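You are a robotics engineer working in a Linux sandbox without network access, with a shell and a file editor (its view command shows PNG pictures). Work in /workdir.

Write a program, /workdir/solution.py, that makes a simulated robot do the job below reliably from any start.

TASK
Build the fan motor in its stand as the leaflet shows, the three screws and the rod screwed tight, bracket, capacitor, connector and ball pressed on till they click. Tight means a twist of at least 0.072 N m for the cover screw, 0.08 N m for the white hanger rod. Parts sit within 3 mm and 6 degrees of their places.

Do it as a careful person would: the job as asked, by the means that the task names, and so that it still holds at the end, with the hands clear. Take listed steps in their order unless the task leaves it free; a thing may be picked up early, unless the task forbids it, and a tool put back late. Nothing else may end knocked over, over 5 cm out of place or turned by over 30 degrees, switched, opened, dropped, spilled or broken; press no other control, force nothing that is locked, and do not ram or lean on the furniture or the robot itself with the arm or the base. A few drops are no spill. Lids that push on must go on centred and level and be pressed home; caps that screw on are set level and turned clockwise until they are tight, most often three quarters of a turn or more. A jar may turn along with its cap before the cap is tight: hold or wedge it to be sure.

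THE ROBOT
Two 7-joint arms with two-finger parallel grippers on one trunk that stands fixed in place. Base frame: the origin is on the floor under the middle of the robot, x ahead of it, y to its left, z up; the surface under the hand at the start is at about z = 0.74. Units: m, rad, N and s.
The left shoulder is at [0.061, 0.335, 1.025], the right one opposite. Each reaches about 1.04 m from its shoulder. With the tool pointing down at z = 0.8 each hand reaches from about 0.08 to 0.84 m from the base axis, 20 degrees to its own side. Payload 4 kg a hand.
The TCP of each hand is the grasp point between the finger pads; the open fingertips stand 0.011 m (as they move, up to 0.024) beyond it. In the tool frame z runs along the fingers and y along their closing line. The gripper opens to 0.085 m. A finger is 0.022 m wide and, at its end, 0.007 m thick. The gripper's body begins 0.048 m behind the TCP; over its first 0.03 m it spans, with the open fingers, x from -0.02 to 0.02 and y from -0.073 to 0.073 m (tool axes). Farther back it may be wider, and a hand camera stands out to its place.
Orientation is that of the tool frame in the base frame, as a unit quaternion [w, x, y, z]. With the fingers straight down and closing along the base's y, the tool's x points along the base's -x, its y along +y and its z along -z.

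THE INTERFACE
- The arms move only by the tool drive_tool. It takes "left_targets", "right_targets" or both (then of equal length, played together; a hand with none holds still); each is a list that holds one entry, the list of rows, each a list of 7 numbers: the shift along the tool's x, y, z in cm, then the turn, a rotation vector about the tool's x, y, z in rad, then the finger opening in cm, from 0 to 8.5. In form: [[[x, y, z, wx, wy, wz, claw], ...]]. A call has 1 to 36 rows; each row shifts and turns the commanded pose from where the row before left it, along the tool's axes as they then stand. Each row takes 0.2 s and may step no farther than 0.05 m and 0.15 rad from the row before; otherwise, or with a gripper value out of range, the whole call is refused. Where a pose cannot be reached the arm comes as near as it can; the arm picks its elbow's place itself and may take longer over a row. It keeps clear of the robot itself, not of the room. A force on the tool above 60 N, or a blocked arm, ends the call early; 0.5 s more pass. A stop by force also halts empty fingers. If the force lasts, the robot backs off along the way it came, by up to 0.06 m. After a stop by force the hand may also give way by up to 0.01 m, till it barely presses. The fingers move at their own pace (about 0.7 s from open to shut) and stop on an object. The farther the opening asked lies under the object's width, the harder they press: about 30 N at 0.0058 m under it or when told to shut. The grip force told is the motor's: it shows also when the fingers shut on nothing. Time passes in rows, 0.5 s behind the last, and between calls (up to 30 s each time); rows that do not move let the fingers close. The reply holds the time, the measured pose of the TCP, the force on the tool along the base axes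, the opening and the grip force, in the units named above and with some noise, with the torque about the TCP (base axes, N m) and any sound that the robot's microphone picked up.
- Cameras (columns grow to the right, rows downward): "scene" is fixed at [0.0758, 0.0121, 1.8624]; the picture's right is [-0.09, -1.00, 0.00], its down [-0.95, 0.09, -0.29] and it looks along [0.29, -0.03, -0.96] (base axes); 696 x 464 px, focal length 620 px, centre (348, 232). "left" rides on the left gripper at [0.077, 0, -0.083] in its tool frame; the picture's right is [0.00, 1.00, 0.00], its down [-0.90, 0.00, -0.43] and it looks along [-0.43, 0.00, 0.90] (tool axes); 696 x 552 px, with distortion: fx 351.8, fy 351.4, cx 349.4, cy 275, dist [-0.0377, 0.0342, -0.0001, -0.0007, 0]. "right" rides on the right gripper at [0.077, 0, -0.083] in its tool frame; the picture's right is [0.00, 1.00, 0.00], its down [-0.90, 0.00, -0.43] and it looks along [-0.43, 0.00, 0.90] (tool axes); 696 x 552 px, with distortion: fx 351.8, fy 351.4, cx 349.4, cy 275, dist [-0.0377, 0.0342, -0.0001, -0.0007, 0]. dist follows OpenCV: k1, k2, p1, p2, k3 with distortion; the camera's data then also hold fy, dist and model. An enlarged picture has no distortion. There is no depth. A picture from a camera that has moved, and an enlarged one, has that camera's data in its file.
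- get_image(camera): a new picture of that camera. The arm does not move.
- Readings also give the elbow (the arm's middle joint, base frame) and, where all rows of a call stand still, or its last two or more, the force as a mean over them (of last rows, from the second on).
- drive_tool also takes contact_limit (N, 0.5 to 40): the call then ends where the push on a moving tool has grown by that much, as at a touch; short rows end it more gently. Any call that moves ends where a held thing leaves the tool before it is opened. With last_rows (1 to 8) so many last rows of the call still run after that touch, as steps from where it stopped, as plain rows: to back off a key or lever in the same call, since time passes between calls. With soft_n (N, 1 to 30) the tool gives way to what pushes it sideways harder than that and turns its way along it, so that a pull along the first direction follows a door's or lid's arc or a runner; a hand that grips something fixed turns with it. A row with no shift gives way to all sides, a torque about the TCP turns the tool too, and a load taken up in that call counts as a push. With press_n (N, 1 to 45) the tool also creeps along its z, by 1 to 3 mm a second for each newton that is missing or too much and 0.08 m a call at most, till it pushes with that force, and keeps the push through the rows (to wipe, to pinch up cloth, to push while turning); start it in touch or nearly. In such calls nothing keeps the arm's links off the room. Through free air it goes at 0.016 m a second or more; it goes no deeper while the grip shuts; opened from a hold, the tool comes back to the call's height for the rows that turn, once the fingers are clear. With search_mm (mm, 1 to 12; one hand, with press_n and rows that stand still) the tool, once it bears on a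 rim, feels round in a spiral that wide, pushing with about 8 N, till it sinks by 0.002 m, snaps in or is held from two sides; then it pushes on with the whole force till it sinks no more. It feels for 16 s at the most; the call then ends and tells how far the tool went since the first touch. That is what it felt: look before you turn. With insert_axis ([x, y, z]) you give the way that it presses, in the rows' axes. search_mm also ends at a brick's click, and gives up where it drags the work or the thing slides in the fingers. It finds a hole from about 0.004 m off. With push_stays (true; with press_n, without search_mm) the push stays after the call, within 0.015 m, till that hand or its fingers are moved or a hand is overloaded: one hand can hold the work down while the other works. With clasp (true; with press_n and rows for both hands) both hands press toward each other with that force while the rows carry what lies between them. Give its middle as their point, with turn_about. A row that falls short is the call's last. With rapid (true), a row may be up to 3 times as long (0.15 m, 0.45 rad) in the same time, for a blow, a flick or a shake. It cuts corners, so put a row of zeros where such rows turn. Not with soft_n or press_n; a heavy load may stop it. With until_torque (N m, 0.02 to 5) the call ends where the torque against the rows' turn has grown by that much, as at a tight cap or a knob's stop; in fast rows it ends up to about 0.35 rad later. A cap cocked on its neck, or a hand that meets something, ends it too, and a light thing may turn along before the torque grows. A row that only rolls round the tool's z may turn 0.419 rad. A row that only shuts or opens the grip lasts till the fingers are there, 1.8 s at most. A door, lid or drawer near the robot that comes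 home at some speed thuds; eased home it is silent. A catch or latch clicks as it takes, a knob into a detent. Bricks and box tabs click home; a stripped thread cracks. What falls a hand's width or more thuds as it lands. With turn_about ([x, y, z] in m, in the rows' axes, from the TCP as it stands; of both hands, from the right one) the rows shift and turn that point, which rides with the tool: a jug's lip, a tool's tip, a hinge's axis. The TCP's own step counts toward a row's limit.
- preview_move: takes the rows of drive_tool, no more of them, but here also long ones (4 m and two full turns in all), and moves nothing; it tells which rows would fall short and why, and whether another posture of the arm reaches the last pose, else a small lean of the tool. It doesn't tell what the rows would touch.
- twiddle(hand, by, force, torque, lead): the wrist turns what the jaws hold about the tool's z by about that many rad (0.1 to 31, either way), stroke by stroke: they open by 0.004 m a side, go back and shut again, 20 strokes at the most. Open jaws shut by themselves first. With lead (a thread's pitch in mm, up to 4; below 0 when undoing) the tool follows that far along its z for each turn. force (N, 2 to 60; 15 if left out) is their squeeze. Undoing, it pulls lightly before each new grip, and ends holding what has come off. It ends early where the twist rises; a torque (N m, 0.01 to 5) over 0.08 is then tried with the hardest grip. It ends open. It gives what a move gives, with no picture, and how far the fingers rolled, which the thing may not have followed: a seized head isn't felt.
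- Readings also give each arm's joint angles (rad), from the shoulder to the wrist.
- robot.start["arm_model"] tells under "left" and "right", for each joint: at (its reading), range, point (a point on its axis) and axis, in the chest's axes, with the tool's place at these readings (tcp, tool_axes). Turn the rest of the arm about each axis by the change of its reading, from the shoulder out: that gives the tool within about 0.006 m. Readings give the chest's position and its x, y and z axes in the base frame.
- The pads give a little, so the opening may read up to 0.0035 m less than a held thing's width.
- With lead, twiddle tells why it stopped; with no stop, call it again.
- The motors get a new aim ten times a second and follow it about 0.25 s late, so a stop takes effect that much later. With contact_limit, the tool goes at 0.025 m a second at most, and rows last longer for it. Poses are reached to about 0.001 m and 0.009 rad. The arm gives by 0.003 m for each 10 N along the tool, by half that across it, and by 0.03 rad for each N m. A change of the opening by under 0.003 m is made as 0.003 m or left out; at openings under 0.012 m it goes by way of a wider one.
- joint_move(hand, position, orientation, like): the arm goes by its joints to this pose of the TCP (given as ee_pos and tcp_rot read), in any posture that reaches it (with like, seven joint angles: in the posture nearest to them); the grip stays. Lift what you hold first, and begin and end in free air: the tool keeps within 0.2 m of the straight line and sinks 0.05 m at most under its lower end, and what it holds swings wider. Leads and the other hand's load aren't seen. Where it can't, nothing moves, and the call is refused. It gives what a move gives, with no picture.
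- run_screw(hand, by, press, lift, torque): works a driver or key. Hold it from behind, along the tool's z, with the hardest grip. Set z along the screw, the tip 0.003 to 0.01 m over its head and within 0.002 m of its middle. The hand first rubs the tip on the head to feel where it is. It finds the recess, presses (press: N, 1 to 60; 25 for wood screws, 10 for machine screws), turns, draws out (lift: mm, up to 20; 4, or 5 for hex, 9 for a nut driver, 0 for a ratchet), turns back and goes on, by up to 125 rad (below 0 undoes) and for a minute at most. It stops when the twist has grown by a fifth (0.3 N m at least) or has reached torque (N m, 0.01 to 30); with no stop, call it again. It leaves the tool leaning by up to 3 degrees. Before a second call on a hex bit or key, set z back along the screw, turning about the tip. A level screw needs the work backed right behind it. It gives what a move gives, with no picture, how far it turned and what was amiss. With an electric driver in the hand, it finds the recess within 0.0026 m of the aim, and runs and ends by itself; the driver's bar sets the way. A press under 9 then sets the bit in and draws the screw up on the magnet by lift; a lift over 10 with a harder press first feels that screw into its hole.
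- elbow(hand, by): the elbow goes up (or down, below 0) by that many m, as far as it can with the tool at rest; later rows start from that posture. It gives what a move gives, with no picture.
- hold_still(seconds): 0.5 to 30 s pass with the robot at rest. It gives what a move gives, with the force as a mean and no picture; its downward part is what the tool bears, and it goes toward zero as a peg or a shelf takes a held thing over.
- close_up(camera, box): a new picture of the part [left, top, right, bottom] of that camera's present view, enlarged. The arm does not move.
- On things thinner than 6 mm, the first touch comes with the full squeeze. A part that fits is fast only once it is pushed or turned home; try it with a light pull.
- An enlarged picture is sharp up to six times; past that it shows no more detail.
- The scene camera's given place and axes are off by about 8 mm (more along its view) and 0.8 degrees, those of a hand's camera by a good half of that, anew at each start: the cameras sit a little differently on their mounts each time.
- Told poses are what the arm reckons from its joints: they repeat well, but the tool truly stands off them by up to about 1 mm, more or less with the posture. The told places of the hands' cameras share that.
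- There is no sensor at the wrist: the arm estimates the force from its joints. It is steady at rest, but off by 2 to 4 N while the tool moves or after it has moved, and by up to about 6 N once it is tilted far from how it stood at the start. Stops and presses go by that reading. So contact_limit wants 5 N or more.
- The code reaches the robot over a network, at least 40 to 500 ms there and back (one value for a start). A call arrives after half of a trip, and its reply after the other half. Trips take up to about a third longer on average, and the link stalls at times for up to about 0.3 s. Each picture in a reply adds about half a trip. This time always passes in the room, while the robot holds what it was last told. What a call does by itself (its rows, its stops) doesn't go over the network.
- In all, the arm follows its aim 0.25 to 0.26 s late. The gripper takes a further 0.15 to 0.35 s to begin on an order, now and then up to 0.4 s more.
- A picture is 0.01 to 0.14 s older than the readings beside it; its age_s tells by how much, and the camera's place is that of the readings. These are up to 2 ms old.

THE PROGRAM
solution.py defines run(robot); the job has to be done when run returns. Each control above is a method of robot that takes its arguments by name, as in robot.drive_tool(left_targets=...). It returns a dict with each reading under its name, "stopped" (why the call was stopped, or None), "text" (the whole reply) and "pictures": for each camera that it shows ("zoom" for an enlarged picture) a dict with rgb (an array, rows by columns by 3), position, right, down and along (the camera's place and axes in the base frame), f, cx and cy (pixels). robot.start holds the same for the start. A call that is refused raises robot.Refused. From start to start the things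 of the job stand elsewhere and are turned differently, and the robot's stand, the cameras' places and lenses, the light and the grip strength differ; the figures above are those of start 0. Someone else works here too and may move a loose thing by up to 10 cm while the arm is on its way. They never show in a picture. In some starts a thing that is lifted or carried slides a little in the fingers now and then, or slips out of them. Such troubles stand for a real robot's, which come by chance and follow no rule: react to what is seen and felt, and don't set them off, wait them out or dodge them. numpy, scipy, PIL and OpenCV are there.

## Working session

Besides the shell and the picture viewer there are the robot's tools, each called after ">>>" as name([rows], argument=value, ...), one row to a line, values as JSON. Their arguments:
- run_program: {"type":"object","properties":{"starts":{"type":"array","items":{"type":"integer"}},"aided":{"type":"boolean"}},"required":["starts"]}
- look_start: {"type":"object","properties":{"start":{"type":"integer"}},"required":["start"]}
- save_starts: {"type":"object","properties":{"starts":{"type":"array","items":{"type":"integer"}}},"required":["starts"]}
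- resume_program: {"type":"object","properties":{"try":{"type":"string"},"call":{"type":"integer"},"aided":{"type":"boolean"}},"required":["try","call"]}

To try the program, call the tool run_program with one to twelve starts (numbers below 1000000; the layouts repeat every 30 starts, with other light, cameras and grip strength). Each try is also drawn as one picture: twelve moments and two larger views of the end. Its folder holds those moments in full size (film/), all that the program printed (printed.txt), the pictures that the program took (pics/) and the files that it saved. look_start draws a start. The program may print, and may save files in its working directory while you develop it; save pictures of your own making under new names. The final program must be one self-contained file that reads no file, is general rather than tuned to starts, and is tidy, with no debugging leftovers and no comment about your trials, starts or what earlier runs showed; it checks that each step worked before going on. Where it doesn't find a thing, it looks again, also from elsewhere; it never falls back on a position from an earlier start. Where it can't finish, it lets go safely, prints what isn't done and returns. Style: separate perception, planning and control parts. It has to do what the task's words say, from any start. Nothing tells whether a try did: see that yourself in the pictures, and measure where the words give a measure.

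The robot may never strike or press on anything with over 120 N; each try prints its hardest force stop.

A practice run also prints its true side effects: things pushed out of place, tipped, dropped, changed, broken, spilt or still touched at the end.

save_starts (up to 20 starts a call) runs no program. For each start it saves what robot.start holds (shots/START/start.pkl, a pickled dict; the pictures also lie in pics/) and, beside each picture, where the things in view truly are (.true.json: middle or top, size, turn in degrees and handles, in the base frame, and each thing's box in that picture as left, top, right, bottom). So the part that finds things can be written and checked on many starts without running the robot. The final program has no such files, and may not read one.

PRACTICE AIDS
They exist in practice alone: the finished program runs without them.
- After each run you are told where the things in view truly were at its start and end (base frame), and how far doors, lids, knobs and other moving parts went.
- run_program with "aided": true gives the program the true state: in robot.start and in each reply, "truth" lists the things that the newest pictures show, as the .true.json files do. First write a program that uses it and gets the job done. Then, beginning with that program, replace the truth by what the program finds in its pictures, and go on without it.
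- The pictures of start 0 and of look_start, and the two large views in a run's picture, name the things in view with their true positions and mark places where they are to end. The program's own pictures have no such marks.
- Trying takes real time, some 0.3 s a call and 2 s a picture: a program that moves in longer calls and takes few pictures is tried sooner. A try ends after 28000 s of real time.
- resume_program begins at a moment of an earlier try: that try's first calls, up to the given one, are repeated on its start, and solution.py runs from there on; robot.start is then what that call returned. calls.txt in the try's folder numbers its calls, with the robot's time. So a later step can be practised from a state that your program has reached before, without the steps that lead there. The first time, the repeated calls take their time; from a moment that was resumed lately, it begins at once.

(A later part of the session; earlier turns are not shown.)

```bash
cd /workdir && sed -n 1,550p src/d_perception.py | sed -n '150,460p'
```

```text
def sample(image, pixels):
    flat = np.float32(pixels).reshape(-1, 2)
    rows = np.resize(flat, (len(flat) // 1024 + 1, 1024, 2))
    values = cv2.remap(image, rows, None, cv2.INTER_LINEAR, borderMode=cv2.BORDER_REPLICATE)
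    return values.reshape(-1, *image.shape[2:])[:len(flat)].reshape(pixels.shape[:-1] + image.shape[2:])


def fit(shape, pose, views, reach=2 * MM, leeway=LOOSE, axes=np.eye(3)):
    """Moves a thing till its edges lie on those in the views. The leeway says how far it may be
    expected to shift along and to turn about the axes."""
    start, stiffness = pose, (0.3 * MM / np.array(leeway)) ** 2
    for reach in np.geomspace(reach, 0.3 * MM, 7):
        middle = pose @ shape.middle
        rows, offsets, weights = [np.zeros((0, 6))], [[]], [[]]
        for view in views:
            points, directions = view.outline(shape, pose)
            if len(points):
                offset, across, weight = view.edge_offsets(points, directions, reach)
                rows.append(np.c_[across @ axes, np.cross(points - middle, across) @ axes])
                offsets.append(offset)
                weights.append(weight)
        rows, offsets, weights = np.vstack(rows), np.concatenate(offsets), np.concatenate(weights)
        back = np.r_[(start @ shape.middle - middle) @ axes, turn_vector(start.R @ pose.R.T) @ axes]
        step = np.zeros(6)
        for _ in range(4):
            trust = weights / (1 + ((offsets - rows @ step) / (reach / 3)) ** 2)
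            step = np.linalg.solve(rows.T @ (rows * trust[:, None]) + np.diag(stiffness),
                                   rows.T @ (trust * offsets) + stiffness * back)
        pose = pose.turned(turn(axes @ step[3:]), middle).shifted(axes @ step[:3])
    return pose


def evidence(shape, pose, views):
    return np.mean([view.edge_score(shape, pose)[0] for view in views])


def quality(shape, pose, views):
    """How well the views bear a thing out by its edges and its paints, from 0 to 1."""
    def merit(view):
        shown = len(view.outline(shape, pose)[0]) / max(len(shape.outline(pose.inv() @ view.camera.p)), 1)
        edges, paints = np.r_[view.edge_score(shape, pose), view.paint_score(shape, pose)] ** shape.cues
        return shown ** 0.5 * edges * (0.1 + 0.9 * paints)

    return np.mean([merit(view) for view in views])


def grid(low, high, step):
    x, y = np.meshgrid(*(np.arange(low[k], high[k] + step / 2, step) for k in (0, 1)), indexing='ij')
    return np.c_[x.ravel(), y.ravel(), np.zeros(x.size)]


def cube(reach):
    return np.array(list(itertools.product(np.linspace(-reach, reach, 13), repeat=3)))


def sightings(view, shape, floor, most, near, lies=None):
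    """The likeliest places of a shape that rests at the floor's height, near a point (with how far from it):
    first by colour, then by edges."""
    corners = view.ground(view.size * np.array([[0, 0], [0, 1], [1, 0], [1, 1]]), floor)
    coarse, fine = np.clip(shape.size / 5, 2 * MM, 6 * MM), max(0.7 * MM, shape.size / 50)
    low, high = np.maximum(corners.min(0), near[0] - near[1]), np.minimum(corners.max(0), near[0] + near[1])
    places = grid(low, np.maximum(low, high), coarse) + Z * floor
    pixels, across = view.project(places), int(2.5 * shape.size / view.pixel_size(places.mean(0)))
    nearby = cv2.blur(view.colour(shape.paints[0][0]), (across, across))
    places = places[view.inside(pixels) & (sample(nearby, pixels) > 0.015)]
    nudges = grid(-coarse * np.ones(2), coarse * np.ones(2), fine)
    found = []
    for lie in (lies or shape.lies) if len(places) else ():
        period = 2 * np.pi if Thing(shape, lie).stance == FALLEN else 2 * np.pi / shape.turns if shape.turns else 0
        count = int(period * shape.size / (2 * coarse)) + 1
        yaws = np.arange(count) * period / count
        scores = np.array([view.paint_score(shape, upright((0, 0, 0), yaw) @ lie, places) for yaw in yaws])
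        for _ in range(most):
            best = scores.max(0).argmax()
            place, fitness = places[best], scores[:, best].copy()
            if fitness.max() < 0.25:
                break
            scores[:, length(places - place) < max(0.8 * shape.size, 3 * coarse)] = 0
            steps = int(coarse / fine) + 1 if period else 1
            trials = []
            for yaw in yaws[fitness >= 0.7 * fitness.max()]:
                for offset in ((np.arange(steps) + 0.5) / steps - 0.5) * period / count:
                    pose = upright(place, yaw + offset) @ lie
                    score = view.edge_score(shape, pose, nudges, fine / 2) + 0.3 * view.paint_score(shape, pose, nudges)
                    trials.append((score.max(), pose.shifted(nudges[score.argmax()])))
            found.append(max(trials, key=lambda trial: trial[0])[1])
    return found


def fitted(shape, start, views, reach, leeway=LOOSE, axes=np.eye(3)):
    pose = fit(shape, start, views, reach, leeway, axes)
    return Thing(shape, pose, quality(shape, pose, views))


def settle(shape, pose, views, bench):
    """Fits a loose thing: level on a board or on the bare bench, or leaning if that explains the views better."""
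    pivot, footing = pose @ shape.coat(pose)[0][2].mean(0), Thing(shape, pose).footing
    sight = (pivot - views[0].camera.p) / (pivot - views[0].camera.p)[2]
    flatten = swing(footing.axis, Z)
    level, footing = pose.turned(flatten, pivot), footing.turned(flatten, pivot)
    around = views[0].project((pose @ shape.middle) * [1, 1, 0] + ring_points(shape.size + 3 * MM, bench, 2 * MM))
    green, uncovered = (sample(image, around).mean() for image in (views[0].colour('green'), views[0].unexplained))
    bare = float(green / max(uncovered, 0.7))
    floors = [bench + BOARD_HEIGHT] * (bare < 0.9) + [bench] * (bare > 0.2)
    best = finest(fitted(shape, level.shifted(sight * (floor - footing.p[2])), views, 2 * MM, LEVEL)
                  for floor in floors)
    if shape.leans and 0.03 < best.quality < (0.8 if bare > 0.1 else 0.45):
        bearings = np.linspace(0, 2 * np.pi, max(8, int(shape.size / (3 * MM))), endpoint=False)
        starts = [pose] + [level.turned(turn(heading(bearing) * shape.leans), pivot) for bearing in bearings]
        tilted = finest(fitted(shape, start, views, max(2 * MM, shape.size / 20)) for start in starts)
        if tilted.quality > best.quality + 0.07:
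            return tilted
    return best


def measure(thing, views, bench, others):
    """A loose thing as close views show it; if they do not bear it out well, the best match near its place.
    Clear edges bear out any thing but a screw, even where the light falsifies its colour."""
    shape, floor, reach = thing.shape, bench + BOARD_HEIGHT, 20 * MM + thing.shape.size
    seen = [settle(shape, thing.pose, views, bench)]
    if seen[0].quality < 0.75:
        seen += [settle(shape, pose, views, bench) for view in views
                 for pose in sightings(view, shape, floor, 1 + (len(shape.lies) > 1), (thing.middle, reach))]
    believable = plausible if plausible(thing, others) else possible
    best = finest(match for match in seen if believable(match, others))
    if best and shape.leans and 0.2 < best.quality < GOOD_QUALITY:
        askew = fitted(shape, perched(shape, best.pose, views).pose, views, 0.6 * MM)
        best = askew if askew.quality > best.quality + 0.15 else best
    if best and (best.quality > LEAST_QUALITY or (shape is not SCREW and evidence(shape, best.pose, views) > 0.55)):
        return best
    return None


def finest(things):
    return max(things, key=lambda thing: thing.quality, default=None)


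def spot(shape, guess, views, reach, turns=()):
    """Finds a thing in mid-air or on other things. It is within reach of the guess, or of the guess after
    one of the turns."""
    shifts, trials = cube(reach), []
    for vector in [0 * Z, *turns]:
        pose = guess.turned(turn(vector), guess @ shape.middle)
        scores = sum(view.edge_score(shape, pose, shifts, reach / 12) for view in views)
        pose = fit(shape, pose.shifted(shifts[scores.argmax()]), views, reach / 5, SPOTTED)
        trials.append(Thing(shape, pose, evidence(shape, pose, views) - 0.06 * bool(trials)))
    return finest(trials)


def swings(axis):
    """The turns that a thing may have made between the pads."""
    return [axis * angle * DEG for angle in (-24, -12, 12, 24)]


def perched(shape, guess, views):
    """Finds a part that rests on the motor or its stand, maybe askew."""
    tilts = [heading(k * np.pi / 2) * min(0.25, 5 * MM / shape.size) for k in range(4)]
    return spot(shape, guess, views, 9 * MM, tilts)


def reconciled(thing, own, side):
    """The two arms disagree a little on where things are. Gives both views, the one from the side shifted so
    that its line of sight to the thing meets the other's."""
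    shifts, across = cube(3 * MM), unit(np.cross(own.camera.p - thing.middle, side.camera.p - thing.middle))
    here, there = (shifts[np.argmax(view.edge_score(thing.shape, thing.pose, shifts, 0.25 * MM) - 15 * length(shifts))]
                   for view in (own, side))
    side = copy.copy(side)
    side.camera = side.camera.shifted(across * np.clip((here - there) @ across, -2 * MM, 2 * MM))
    return [own, side]


def held_pose(thing, tool, views):
    """Where a thing is between the fingers. The first view, the hand's own, tells that best, but not whether the
    thing has slid along the fingers or swung between them. A view from the side does, unless it is very little."""
    shape, pose = thing.shape, thing.pose
    seen = spot(shape, pose, reconciled(thing, *views) if len(views) > 1 else views, 3 * MM)
    if seen.quality < GOOD_QUALITY:
        seen = max(seen, spot(shape, pose, views, 7 * MM, swings(tool.R[:, 1])),
                   key=lambda trial: trial.quality + 0.04 * (trial is seen))
    if seen.quality < FAIR_QUALITY:
        drops = np.arange(13 * MM, thing.skin[:, 2].max() - tool.p[2] + finger_length(0), 13 * MM)
        seen = max([seen, *(spot(shape, pose.shifted(-Z * drop), views, 7 * MM) for drop in drops)],
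                   key=lambda trial: trial.quality + 0.1 * (trial is seen))
    if len(views) > 1 and seen.quality > LEAST_QUALITY:
        swung, slid = seen.pose.R @ pose.R.T, (seen.middle - thing.middle) @ tool.R
        if length(turn_vector(swung)) * shape.size > 0.8 * MM:
            pose = pose.turned(swung, thing.middle)
        pose = pose.shifted(tool.R @ (slid * [1, 1, abs(slid[2]) > 1.2 * MM]))
    return fit(shape, pose, views[:1], 1.2 * MM, HELD, tool.R)


def turned_round(thing, views, sweep):
    """Roughly where a part of the motor is that may have turned about its axis by up to the sweep."""
    shifts, step = grid(-2 * MM * np.ones(2), 2 * MM * np.ones(2), 0.5 * MM), 0.8 * MM / thing.shape.size
    trials = []
    for angle in np.arange(-int(sweep / step), int(sweep / step) + 1) * step:
        pose = thing.pose @ upright((0, 0, 0), angle)
        scores = np.mean([view.edge_score(thing.shape, pose, shifts, 0.3 * MM) for view in views], 0)
        scores -= 0.2 * abs(angle) + 5 * length(shifts)
        trials.append((scores.max(), pose.shifted(shifts[scores.argmax()])))
    return max(trials, key=lambda trial: trial[0])[1]


def moved_aside(shape, pose, views, reach, step):
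    """Where a part of the motor is that may be off sideways by up to the reach."""
    shifts = grid(-reach * np.ones(2), reach * np.ones(2), step)
    scores = sum(view.edge_score(shape, pose, shifts, 0.6 * step) for view in views)
    return fit(shape, pose.shifted(shifts[scores.argmax()]), views, 2 * step, BUILT_IN)


def likeness(screw, before, after):
    """How alike two views from one place show the cross in a screw's head: near 1 if it has not turned."""
    top = screw.p + Z * 20 * MM
    disc = np.vstack([ring_points(radius * MM, 0, 0.15 * MM) for radius in np.arange(0.6, 2.5, 0.2)])
    shifts = grid(-0.8 * MM * np.ones(2), 0.8 * MM * np.ones(2), 0.08 * MM)
    old = sample(before.rgb, before.project(top + disc)).mean(-1)
    new = sample(after.rgb, after.project_shifted(top + disc, shifts)).mean(-1)
    return np.max(unit(new - new.mean(1, keepdims=True)) @ unit(old - old.mean()))


def looks_seated(thing, views):
    """Whether the views bear a part out where it is to be, and not better higher up or askew."""
    free = fit(thing.shape, thing.pose, views)
    astray = abs(free.p[2] - thing.pose.p[2]) > 1.8 * MM or free.tilt > 5 * DEG
    there, elsewhere = (evidence(thing.shape, pose, views) for pose in (thing.pose, free))
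    return there > LEAST_QUALITY and not (astray and elsewhere > there + 0.12)


def recognise(views, shapes, motor, known):
    """The things of these shapes that the views show on the bench, beside the known ones. Large things come
    first, so that no part of one is taken for a small thing."""
    found, bench, area = [], motor.p[2] - RIM_HEIGHT, (motor.p + BENCH_MIDDLE, BENCH_HALF)
    for shape in sorted(set(shapes), key=lambda shape: -shape.size):
        count, others, candidates, chosen = shapes.count(shape), [*known, *found], [], []
        for view in views:
            view.explain(others)
        for lie in shape.lies:
            if len(chosen) == count and chosen[-1].quality > GOOD_QUALITY:
                break
            candidates += [settle(shape, pose, [view], bench) for view in views
                           for pose in sightings(view, shape, bench + BOARD_HEIGHT, count + 2, area, [lie])
                           if plausible(Thing(shape, pose), others)]
            chosen = []
            for thing in sorted(candidates, key=lambda thing: -thing.quality):
                if len(chosen) < count and thing.quality > LEAST_QUALITY and plausible(thing, others + chosen):
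                    chosen.append(thing)
        found += chosen
    return found


def find_on_stand(views, shape, motor, known):
    """A thing that has fallen onto the stand or into the motor, in a list; or an empty list."""
    for view in views:
        view.explain([])
    floors = motor.p[2] + np.array([PLATE_HEIGHT - RIM_HEIGHT, -20 * MM, 0, 25 * MM, 55 * MM])
    guesses = [pose for view in views for floor in floors for pose in sightings(view, shape, floor, 2, (motor.p, 0.1))]
    guesses = sorted(guesses, key=lambda pose: -evidence(shape, pose, views))[:8]
    things = [perched(shape, guess, views) for guess in guesses]
    alike, unlike = ([other for other in known if (other.shape is shape) == same] for same in (True, False))
    best = finest(thing for thing in things if plausible(thing, alike) and rests_on(thing, unlike))
    return [best] if best and best.quality > FAIR_QUALITY else []


def rests_on(thing, others):
    """Whether a thing touches the others without sinking into them."""
    gaps = np.min([other.distance(thing.skin) for other in others], axis=0)
    return gaps.min() < 3 * MM and (gaps < -1.5 * MM).mean() < 0.1


def possible(thing, others):
    return not any(clash(thing, other) for other in others)


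def plausible(thing, others):
    """Whether a thing may well be where it seems to be. Many a speck looks like a standing screw, but a screw
    stands on its tip only in the strip, and on its head only elsewhere, and that seldom."""
    if thing.shape is SCREW and thing.stance != FALLEN:
        foot = min(thing.pose.p, thing.pose @ (2 * SCREW.middle), key=lambda end: end[2])
        in_strip = any(other.shape is STRIP and other.distance(foot) < 5 * MM for other in others)
        if in_strip != (thing.stance == UPRIGHT) or not (in_strip or thing.quality > FAIR_QUALITY):
            return False
    return possible(thing, others)


def clash(a, b):
    """Whether two things would take up the same room."""
    if a.shape is b.shape:
        return length(a.middle - b.middle) < 0.8 * a.shape.size
    if {a.shape, b.shape} == {SCREW, STRIP} or length(a.middle - b.middle) > a.shape.size + b.shape.size:
        return False
    small, large = sorted((a, b), key=lambda thing: thing.shape.size)
    above = small.middle + Z * np.arange(0, 0.06, 3 * MM)[:, None]
    return large.distance(above).min() < 0 or (large.distance(small.skin) < -MM).mean() > 0.15


def turned_over(thing, axis, angle):
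    """A box that is the same after a half turn about its z, turned about one of its own axes."""
    pose = thing.pose.turned(turn(thing.pose.R @ axis * angle), thing.middle)
    twins = (Thing(thing.shape, pose @ upright((0, 0, 0), yaw), thing.quality) for yaw in (0, np.pi))
    return max(twins, key=lambda twin: twin.lie.R[2] @ twin.pose.R[2])


def facing(view, thing, normal):
    """How squarely and how fully a view shows the face of a box that has this normal in the box's frame."""
    heights = thing.shape.skin @ normal
    shown = view.shows(thing.skin[heights > heights.max() - MM]).mean()
    return shown * unit(view.camera.p - thing.middle) @ thing.pose.R @ normal


def turned_by_its_print(thing, views):
```

```bash
cd /workdir && sed -n 1,150p src/d_perception.py; cat dev/off.py | head -50; grep -n -A22 "def picture" src/f_control.py
```

```text
# ======================================================================================
# Perception
# ======================================================================================

# Spans of log(red / green), log(blue / green) and log brightness against the picture's median.
COLOURS = {
    'light': ((-0.4, 0.4), (-0.4, 0.4), (0.05, 9)),
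    'pale': ((-0.13, 0.08), (-0.14, 0.2), (-0.15, 9)),
    'grey': ((-0.13, 0.14), (-0.25, 0.2), (-0.7, 9)),
    'black': ((-0.13, 0.09), (-0.1, 0.22), (-9, -0.25)),
    'blue': ((-9, -0.1), (0.3, 9), (-9, 9)),
    'brass': ((0.0, 0.38), (-9, -0.48), (-9, 9)),
    'lime': ((-0.13, 0.1), (-0.6, 0.15), (-0.5, 9)),
    'copper': ((0.33, 9), (-9, 0), (-9, 9)),
    'brown': ((0.12, 0.45), (-0.4, 0), (-9, -0.26)),
    'green': ((-0.4, -0.13), (-0.2, 0.1), (-0.7, 0.7)),
}
COLOUR_BLUR = 0.03, 0.05, 0.1
LEAST_QUALITY, FAIR_QUALITY, GOOD_QUALITY = 0.3, 0.5, 0.65

# How far a thing may be expected to be off, along and about x, y and z.
LOOSE = (5 * MM, 5 * MM, 5 * MM, 0.3, 0.3, 0.3)
LEVEL = (5 * MM, 5 * MM, 0.05 * MM, 0.001, 0.001, 0.3)
BUILT_IN = (MM, MM, 0.01 * MM, 0.0005, 0.0005, 0.02)
REFINED = (0.3 * MM, 0.3 * MM, 0.01 * MM, 0.0005, 0.0005, 0.0001)
HELD = (MM, MM, 0.01 * MM, 0.0005, 0.0005, 0.0005)
SPOTTED = (3 * MM, 3 * MM, 3 * MM, 0.05, 0.05, 0.05)


class View:
    """An enlarged picture with the place of its camera."""

    def __init__(self, picture, camera_error=Pose(), white=np.ones(3), hands=()):
        axes = np.array([picture['right'], picture['down'], picture['along']]).T
        self.told = Pose(picture['position'], orthonormal(axes))
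        self.camera = self.told @ camera_error
        self.focal, self.centre = picture['f'], np.array([picture['cx'], picture['cy']]) - 0.5
        self.rgb = cv2.GaussianBlur(picture['rgb'].astype(np.float32), (0, 0), 0.9)
        self.size = np.array(self.rgb.shape[1::-1])
        self.white, self.hands = white, hands
        self.explain([])

    def project(self, points):
        seen = self.camera.inv() @ points
        return seen[..., :2] / np.maximum(seen[..., 2:], 0.01) * self.focal + self.centre

    def inside(self, pixels):
        u, v = pixels[..., 0], pixels[..., 1]
        return (u > 2) & (v > 2) & (u < self.size[0] - 3) & (v < self.size[1] - 3)

    def pixel_size(self, point):
        return (self.camera.inv() @ point)[2] / self.focal

    def ground(self, pixels, height):
        rays = np.c_[(pixels - self.centre) / self.focal, np.ones(len(pixels))] @ self.camera.R.T
        return self.camera.p + rays * (height - self.camera.p[2]) / np.minimum(rays[:, 2:], -0.3)

    def colour(self, name):
        """How much each pixel is of that colour, from 0 to 1. Steel is what is greyer than its surroundings."""
        if name not in self.maps:
            red, green, blue = cv2.split(np.log((self.rgb + 8) / np.float32(self.white)))
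            if name == 'steel':
                chroma = np.hypot(red - green, blue - green)
                around = cv2.medianBlur(np.uint8(np.minimum(chroma, 1) * 255), 71) / np.float32(255)
                share = np.clip(0.5 + (0.65 * around - chroma) / 0.06, 0, 1)
            else:
                values = red - green, blue - green, green - np.median(green[::4, ::4])
                share = np.prod([np.clip(0.5 + np.minimum(value - low, high - value) / (2 * blur), 0, 1)
                                 for value, (low, high), blur in zip(values, COLOURS[name], COLOUR_BLUR)], 0)
            self.maps[name] = share * self.unexplained
        return self.maps[name]

    def explain(self, things):
        """Takes note of things in the view: they hide edges, and their colours are not those of other things."""
        self.blinds = [thing for thing in [*things, *self.hands] if self.inside(self.project(thing.skin)).any()]
        self.maps, self.unexplained = {}, np.ones(self.rgb.shape[:2], np.uint8)
        for thing in self.blinds:
            if thing.shape is not STRIP and thing not in self.hands:
                pixels = self.project(thing.skin)
                radius = int(3.5 * MM * self.focal / length(thing.middle - self.camera.p))
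                for pixel in pixels[self.inside(pixels)].astype(int).tolist():
                    cv2.circle(self.unexplained, pixel, radius, 0, -1)

    def grain(self, blur):
        """The direction of the edges near each pixel, as the cosine and sine of twice its angle."""
        blur = round(max(blur, 0.8), 1)
        if blur not in self.maps:
            light = np.log(self.rgb + 30)
            dx, dy = cv2.Sobel(light, -1, 1, 0, scale=1 / 8), cv2.Sobel(light, -1, 0, 1, scale=1 / 8)
            xx, yy, xy = (cv2.GaussianBlur(product.sum(2), (0, 0), blur) for product in (dx * dx, dy * dy, dx * dy))
            self.maps[blur] = np.dstack([xx - yy, 2 * xy]) / (xx + yy + 0.025 ** 2)[..., None]
        return self.maps[blur]

    def project_shifted(self, points, shifts):
        seen = np.float32(self.camera.inv() @ points) + np.float32(shifts @ self.camera.R)[:, None]
        return seen[..., :2] * (np.float32(self.focal) / np.maximum(seen[..., 2:], 0.01)) + np.float32(self.centre)

    def paint_score(self, shape, pose, shifts=np.zeros((1, 3))):
        """How well the colours agree with a thing at each of the shifts, from 0 to 1."""
        scores = []
        for name, shows, points in shape.coat(pose):
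            pixels = self.project_shifted(pose @ points, shifts)
            share = sample(self.colour(name), pixels)
            scores.append(((share if shows else 1 - share) * self.inside(pixels)).mean(1))
        return np.prod(scores, axis=0) ** (2 / max(len(scores), 2))

    def edge_score(self, shape, pose, shifts=np.zeros((1, 3)), slack=0.0):
        """The share of a thing's edges that the picture bears out, at each of the shifts."""
        points, directions = self.outline(shape, pose)
        if len(points) < 8:
            return np.zeros(len(shifts))
        du, dv = unit(self.project(points + directions * 0.1 * MM) - self.project(points)).T
        pixels = self.project_shifted(points, shifts)
        grain = sample(self.grain(slack / self.pixel_size(pose.p)), pixels)
        agreement = grain[..., 0] * (dv * dv - du * du) - grain[..., 1] * 2 * du * dv
        return (np.maximum(agreement, 0) ** 2 * self.inside(pixels)).mean(1)

    def outline(self, shape, pose):
        """Points and directions of the edges that this view can show of a thing."""
        edges = shape.outline(pose.inv() @ self.camera.p)
        points, directions = pose @ edges[:, :3], edges[:, 3:] @ pose.R.T
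        clear = self.shows(points)
        return points[clear], directions[clear]

    def shows(self, points):
        """Which of the points no known thing hides."""
        clear = np.ones(len(points), bool)
        for blind in self.blinds:
            clear &= ~blind.hides(points, self.camera.p)
        return clear

    def edge_offsets(self, points, directions, reach):
        """How far from each point, across its edge, the picture shows an edge."""
        across = unit(np.cross(directions, points - self.camera.p))
        pixel = self.pixel_size(points.mean(0))
        reach = max(reach / pixel, 2)
        steps = np.arange(-int(reach) - 2, int(reach) + 3)
        pixels = self.project(points[:, None] + across[:, None] * steps[:, None] * pixel)
        profile = sample(self.rgb, pixels)
        slope = length(profile[:, 2:] - profile[:, :-2]) / (profile.mean((1, 2))[:, None] + 30)
        before, here, after = slope[:, :-2], slope[:, 1:-1], slope[:, 2:]
        merit = ((here >= before) & (here > after)) * here * np.exp(-(steps[2:-2] / reach) ** 2)
        best = np.arange(len(points)), merit.argmax(1)
        fine = 0.5 * (before[best] - after[best]) / np.minimum(before[best] - 2 * here[best] + after[best], -1e-6)
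        weight = np.clip(merit[best] / 0.1 - 0.3, 0, 1) * self.inside(pixels).all(1)
        return (steps[2:-2][best[1]] + np.clip(fine, -1, 1)) * pixel, across, weight


# offline job from a saved state
exec(open('/workdir/dev/lib.py').read())
for f in sorted(glob.glob('/workdir/src/[f-z]_*.py')): exec(compile(open(f).read(),f,'exec'))
def load(path):
    d=pickle.load(open(path,'rb'))
    class R: start=d['start']; Refused=Exception
    job=Job(R()); th=lambda x: Thing(SHAPES[x[0]],Pose(x[1],x[2]),x[3]); sc=job.scene
    job.note_motor(Pose(*d['motor'])); sc.loose=[th(x) for x in d['loose']]; sc.fixtures=[th(x) for x in d['fixtures']]; sc.built={k:th(x) for k,x in d['built'].items()}
    job.link.readings=d['readings']
    for h,x in zip(job.hands,d['hands']): h.bias=x[0]; h.camera_error=Pose(x[1],x[2]); h.white=x[3]; h.aim=Pose(x[4],x[5]); h.claw=x[6]
    return job
from jl import joints as _joints
@functools.lru_cache(None)
def _J(run): return list(_joints(run))
def job_at(run,call):
    st=[f for f in sorted(glob.glob(f'/workdir/runs/{run}/state_*.pkl')) if int(f[-8:-4])<=call] or sorted(glob.glob(f'/workdir/runs/{run}/state_*.pkl'))[:1]
    return load(st[-1])
def raw_view(run,call,job):
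    base=picfile(run,call); p=json.load(open(base+'.json')); p['rgb']=np.array(Image.open(base+'.png').convert('RGB'))
    job.link.readings=[r for c,n,k,r in _J(run) if c<call and 'left_ee_pos' in r][-1]
    h=min(job.hands,key=lambda h: length((h.pose@CAMERA_ON_TOOL).p-p['position']))
    p['position']=np.array(p['position'])+h.bias
    return View(p,h.camera_error,h.white,[h.body])
188:    def picture(self, point, radius, others=()):
189-        """An enlarged picture of what lies within the radius round the point."""
190-        seen = (self.pose @ CAMERA_ON_TOOL @ self.camera_error).inv() @ point
191-        lens = self.link.robot.start['pictures'][self.name]
192-        size = np.array(lens['rgb'].shape[1::-1])
193-        ray = seen[:2] / seen[2]
194-        middle = np.array([lens['cx'], lens['cy']]) + lens['f'] * ray * (1 + lens['dist'][0] * ray @ ray)
195-        half = size * np.clip(radius * lens['f'] * length(seen) / seen[2] ** 2 / size[1], 1 / 12, 1 / 2)
196-        middle = np.clip(middle, half, size - half)
197-        reply = self.link.robot.close_up(camera=self.name, box=np.r_[middle - half, middle + half].tolist())
198-        picture = dict(reply['pictures']['zoom'])
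199-        picture['position'] = picture['position'] + self.bias
200-        return View(picture, self.camera_error, self.white, [self.body, *others])
```

```bash
cd /workdir && python3 dev/raw.py 046_start224 752 900 8 0.33; cp /tmp/m.png /tmp/a.png; python3 dev/raw.py 046_start225 930 1100 8 0.33; cp /tmp/m.png /tmp/b.png; cat dev/lib.py; grep -n -B1 -A8 "def pocket" src/c_parts.py; sed -n 672,703p src/e_planning.py; sed -n 460,490p src/d_perception.py; head -c 500 runs/046_start224/pics/1836_zoom.json
```

```text
32
40
import glob,pickle,sys,time
for f in sorted(glob.glob('/workdir/src/[a-e]_*.py')): exec(compile(open(f).read(),f,'exec'))
sys.path.insert(0,'/workdir/dev')
from show import montage
np.set_printoptions(precision=2,suppress=True,linewidth=170)
def draw(v,shape,pose,im=None,col=(0,0,255),crop=None,txt=''):
    im=np.ascontiguousarray(v.rgb[:,:,::-1]).astype(np.uint8) if im is None else im
    P,_=v.outline(shape,pose)
    for u in v.project(P): cv2.circle(im,(int(u[0]*16),int(u[1]*16)),16,col,-1,cv2.LINE_AA,4)
    if crop:
        c=v.project(pose@shape.middle); h=max(40,shape.size*crop/v.pixel_size(pose.p))
        s=200/h; im=cv2.warpAffine(im,np.array([[s,0,200-s*c[0]],[0,s,200-s*c[1]]]),(400,400))
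    cv2.putText(im,txt,(4,20),0,0.6,(0,255,255),2)
    return im
def datasets():
    return {int(g.split('start')[1].split('/')[0]):pickle.load(open(g,'rb')) for g in sorted(glob.glob('/workdir/runs/02[01]_*/data.pkl'))}
CAL=pickle.load(open('/workdir/dev/cal.pkl','rb')) if glob.glob('/workdir/dev/cal.pkl') else {}
NAMES={'ball bearing':BEARING,'rotor ring':RING,'wound stator':STATOR,'brass spacer':SPACER,'upper motor cover':UPPER_COVER,'black collar':COLLAR,'white bell cover':BELL,'cover screw':SCREW,'clip bracket':BRACKET,'black box capacitor':CAPACITOR,'blue connector':CONNECTOR,'white hanger rod':ROD,'black hanger ball':BALL,'yellow screwdriver':DRIVER}
def cams(s,d):
    out={}
    for h in ('left','right'):
        e=Pose(*CAL[s,h]); v=View(d['cal'+h+'0'],e)
        w=np.median(sample(v.rgb,v.project(d['org']+[.0178,.007,.781]+band(0,65.5))[None])[0],0); out[h]=(e,w/w[1])
    return out
def bbox_mid(t):
    P=t.pose@t.shape.skin; return t.middle
import json
from PIL import Image
SHAPES={s.name:s for s in list(globals().values()) if isinstance(s,Shape)}
def records(run,tag=''):
    f=open(f'/workdir/runs/{run}/rec.pkl','rb'); out=[]
    while True:
        try: r=pickle.load(f)
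        except EOFError: break
        r['run']=run
        if r['tag'].startswith(tag): out.append(r)
    return out
@functools.lru_cache(None)
def picfiles(run):
    calls=[int(l.split()[0]) for l in open(f'/workdir/runs/{run}/calls.txt') if 'close_up' in l]
    fs=sorted(glob.glob(f'/workdir/runs/{run}/pics/*_zoom.json'),key=lambda f:int(f.split('/')[-1].split('_')[0]))
    return dict(zip(calls[::-1],[f[:-5] for f in fs[::-1]]))
def picfile(run,call): return picfiles(run)[call]
def view_of(r,off=None):
    base=picfile(r['run'],r['call'])
    p=json.load(open(base+'.json')); p['rgb']=np.array(Image.open(base+'.png').convert('RGB'))
    bl=[Thing(gripper_shape(o) if n=='gripper' else SHAPES[n],Pose(q,R)) for n,q,R,o in r['blinds']]
    v=View(p,Pose(),r['white'],[b for b in bl if b.shape.name=='gripper']); v.camera=Pose(*r['camera']); v.explain([b for b in bl if b.shape.name!='gripper'])
    return v,[Thing(SHAPES[n],Pose(q,R)) for n,q,R in r['things']]
23-
24:def pocket(near, far, half):
25-    walls = [((-half - 2, half + 2), (y, y + 2 * np.sign(y - other))) for y, other in ((near, far), (far, near))]
26-    walls += [((x, x + 2 * np.sign(x)), (near, far)) for x in (-half, half)]
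27-    return [Block(xs, ys, (0, 9)) for xs, ys in walls]
28-
29-
30-LOWER_COVER = Shape(
31-    'lower cover',
32-    [Turned((0, -29), (68, -29), (68, 0), (63.1, 0), (63.1, -7), (55, -7), (44, -24), (22, -24), (22, -16),
        Step('rotor ring', RING, 'lower cover', (0, 0, -7), 0, 8, 8, None),
        Step('stator', STATOR, 'lower bearing', (0, 0, 2.5), 23, 2.5, 2.5, None),
        Step('spacer', SPACER, 'stator', (0, 0, 33), 104, 2.5, 50, None),
        Step('upper bearing', BEARING, 'stator', (0, 0, 43), 104, 2.5, 40, None),
        Step('upper cover', UPPER_COVER, 'lower cover', (0, 0, 0), 72, 2.5, 5, 'square'),
        *screws,
        Step('collar', COLLAR, 'stator', (0, 0, 54), 104, 2, 30, None),
        Step('bracket', BRACKET, 'stator', (0, 0, 72), 104, 4, 12, 'snap'),
        Step('capacitor', CAPACITOR, 'bracket', (0, 26, 3), 9, 4, 4, 'snap'),
        Step('connector', CONNECTOR, 'bracket', (0, -26, 3), 9, 4, 4, 'snap'),
        Step('rod', ROD, 'stator', (0, 0, 87), 104, 12, 12, 'tighten rod'),
        Step('bell', BELL, 'rod', (0, 0, -23), 118, 18, 50, None),
        Step('ball', BALL, 'rod', (0, 0, 100), 118, 6, 6, 'snap'),
    ]


def seat_of(step, scene):
    """Where a part is to end: under the place where it enters its mate, and square with the motor."""
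    mate = scene.built[step.mate]
    x, y, z = np.array(step.offset) * MM
    mouth = mate.pose @ np.array([x, y, step.mouth * MM])
    return upright([*mouth[:2], mate.pose.p[2] + z], mate.pose.yaw if mate.shape.turns else scene.motor.yaw)


def depth_of(step):
    """How far a part goes in."""
    return (step.mouth - step.offset[2]) * MM


def rise_of(step):
    """How far above its seat a part waits, and is looked at, before it goes in."""
    return depth_of(step) + 14 * MM
def turned_by_its_print(thing, views):
    """The capacitor's larger line of print is the one nearer to its top."""
    view, side = max(itertools.product(views, (-1, 1)), key=lambda pair: facing(pair[0], thing, pair[1] * Y))
    face = spots(np.arange(-13, 13, 0.25), [8 * side], np.linspace(3, 23, 100))
    ink = sample(view.rgb[..., 1], view.project(thing.pose @ face)).reshape(-1, 100).std(0)
    rows = np.flatnonzero(ink > 0.5 * ink.max())
    return thing if np.diff(rows, append=0).argmax() < len(rows) / 2 else turned_over(thing, Y, np.pi)


def turned_by_its_contacts(thing, views):
    """The connector's long faces differ only in the contacts on its top, which are specks that are less blue than
    their surroundings. Where the views show none, the top is a face that they do not show."""
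    face = spots(np.arange(-11, 12), np.arange(-6, 7), [18])

    def contacts(trial):
        view = max(views, key=lambda view: facing(view, trial, Z))
        if facing(view, trial, Z) < 0.25:
            return 0.06 + 0.01 * evidence(CONNECTOR, trial.pose, views)
        blueness = cv2.GaussianBlur(np.log((view.rgb[..., 2] + 8) / (view.rgb[..., 0] + 8)), (0, 0), 1)
        patch = np.ones((int(5.5 * MM / view.pixel_size(trial.middle)),) * 2, np.uint8)
        specks = np.float32(cv2.morphologyEx(blueness, cv2.MORPH_BLACKHAT, patch) > 0.35)
        return sample(specks, view.project(trial.pose @ face)).mean()

    return max((turned_over(thing, X, k * np.pi / 2) for k in range(4)), key=contacts)


class Ground:
    """The top of the bench and of the boards near a thing: what does not show green is taken for a board."""

    def __init__(self, view, point, bench):
        self.bench, self.low = bench, point[:2] - 50 * MM
{"position": [0.5336, 0.1557, 0.9708], "right": [0.9869, -0.1613, 0.0027], "down": [-0.1469, -0.8916, 0.4283], "along": [-0.0668, -0.4232, -0.9036], "f": 875.3, "cx": 362.6, "cy": 156.3, "age_s": 0.03}
```

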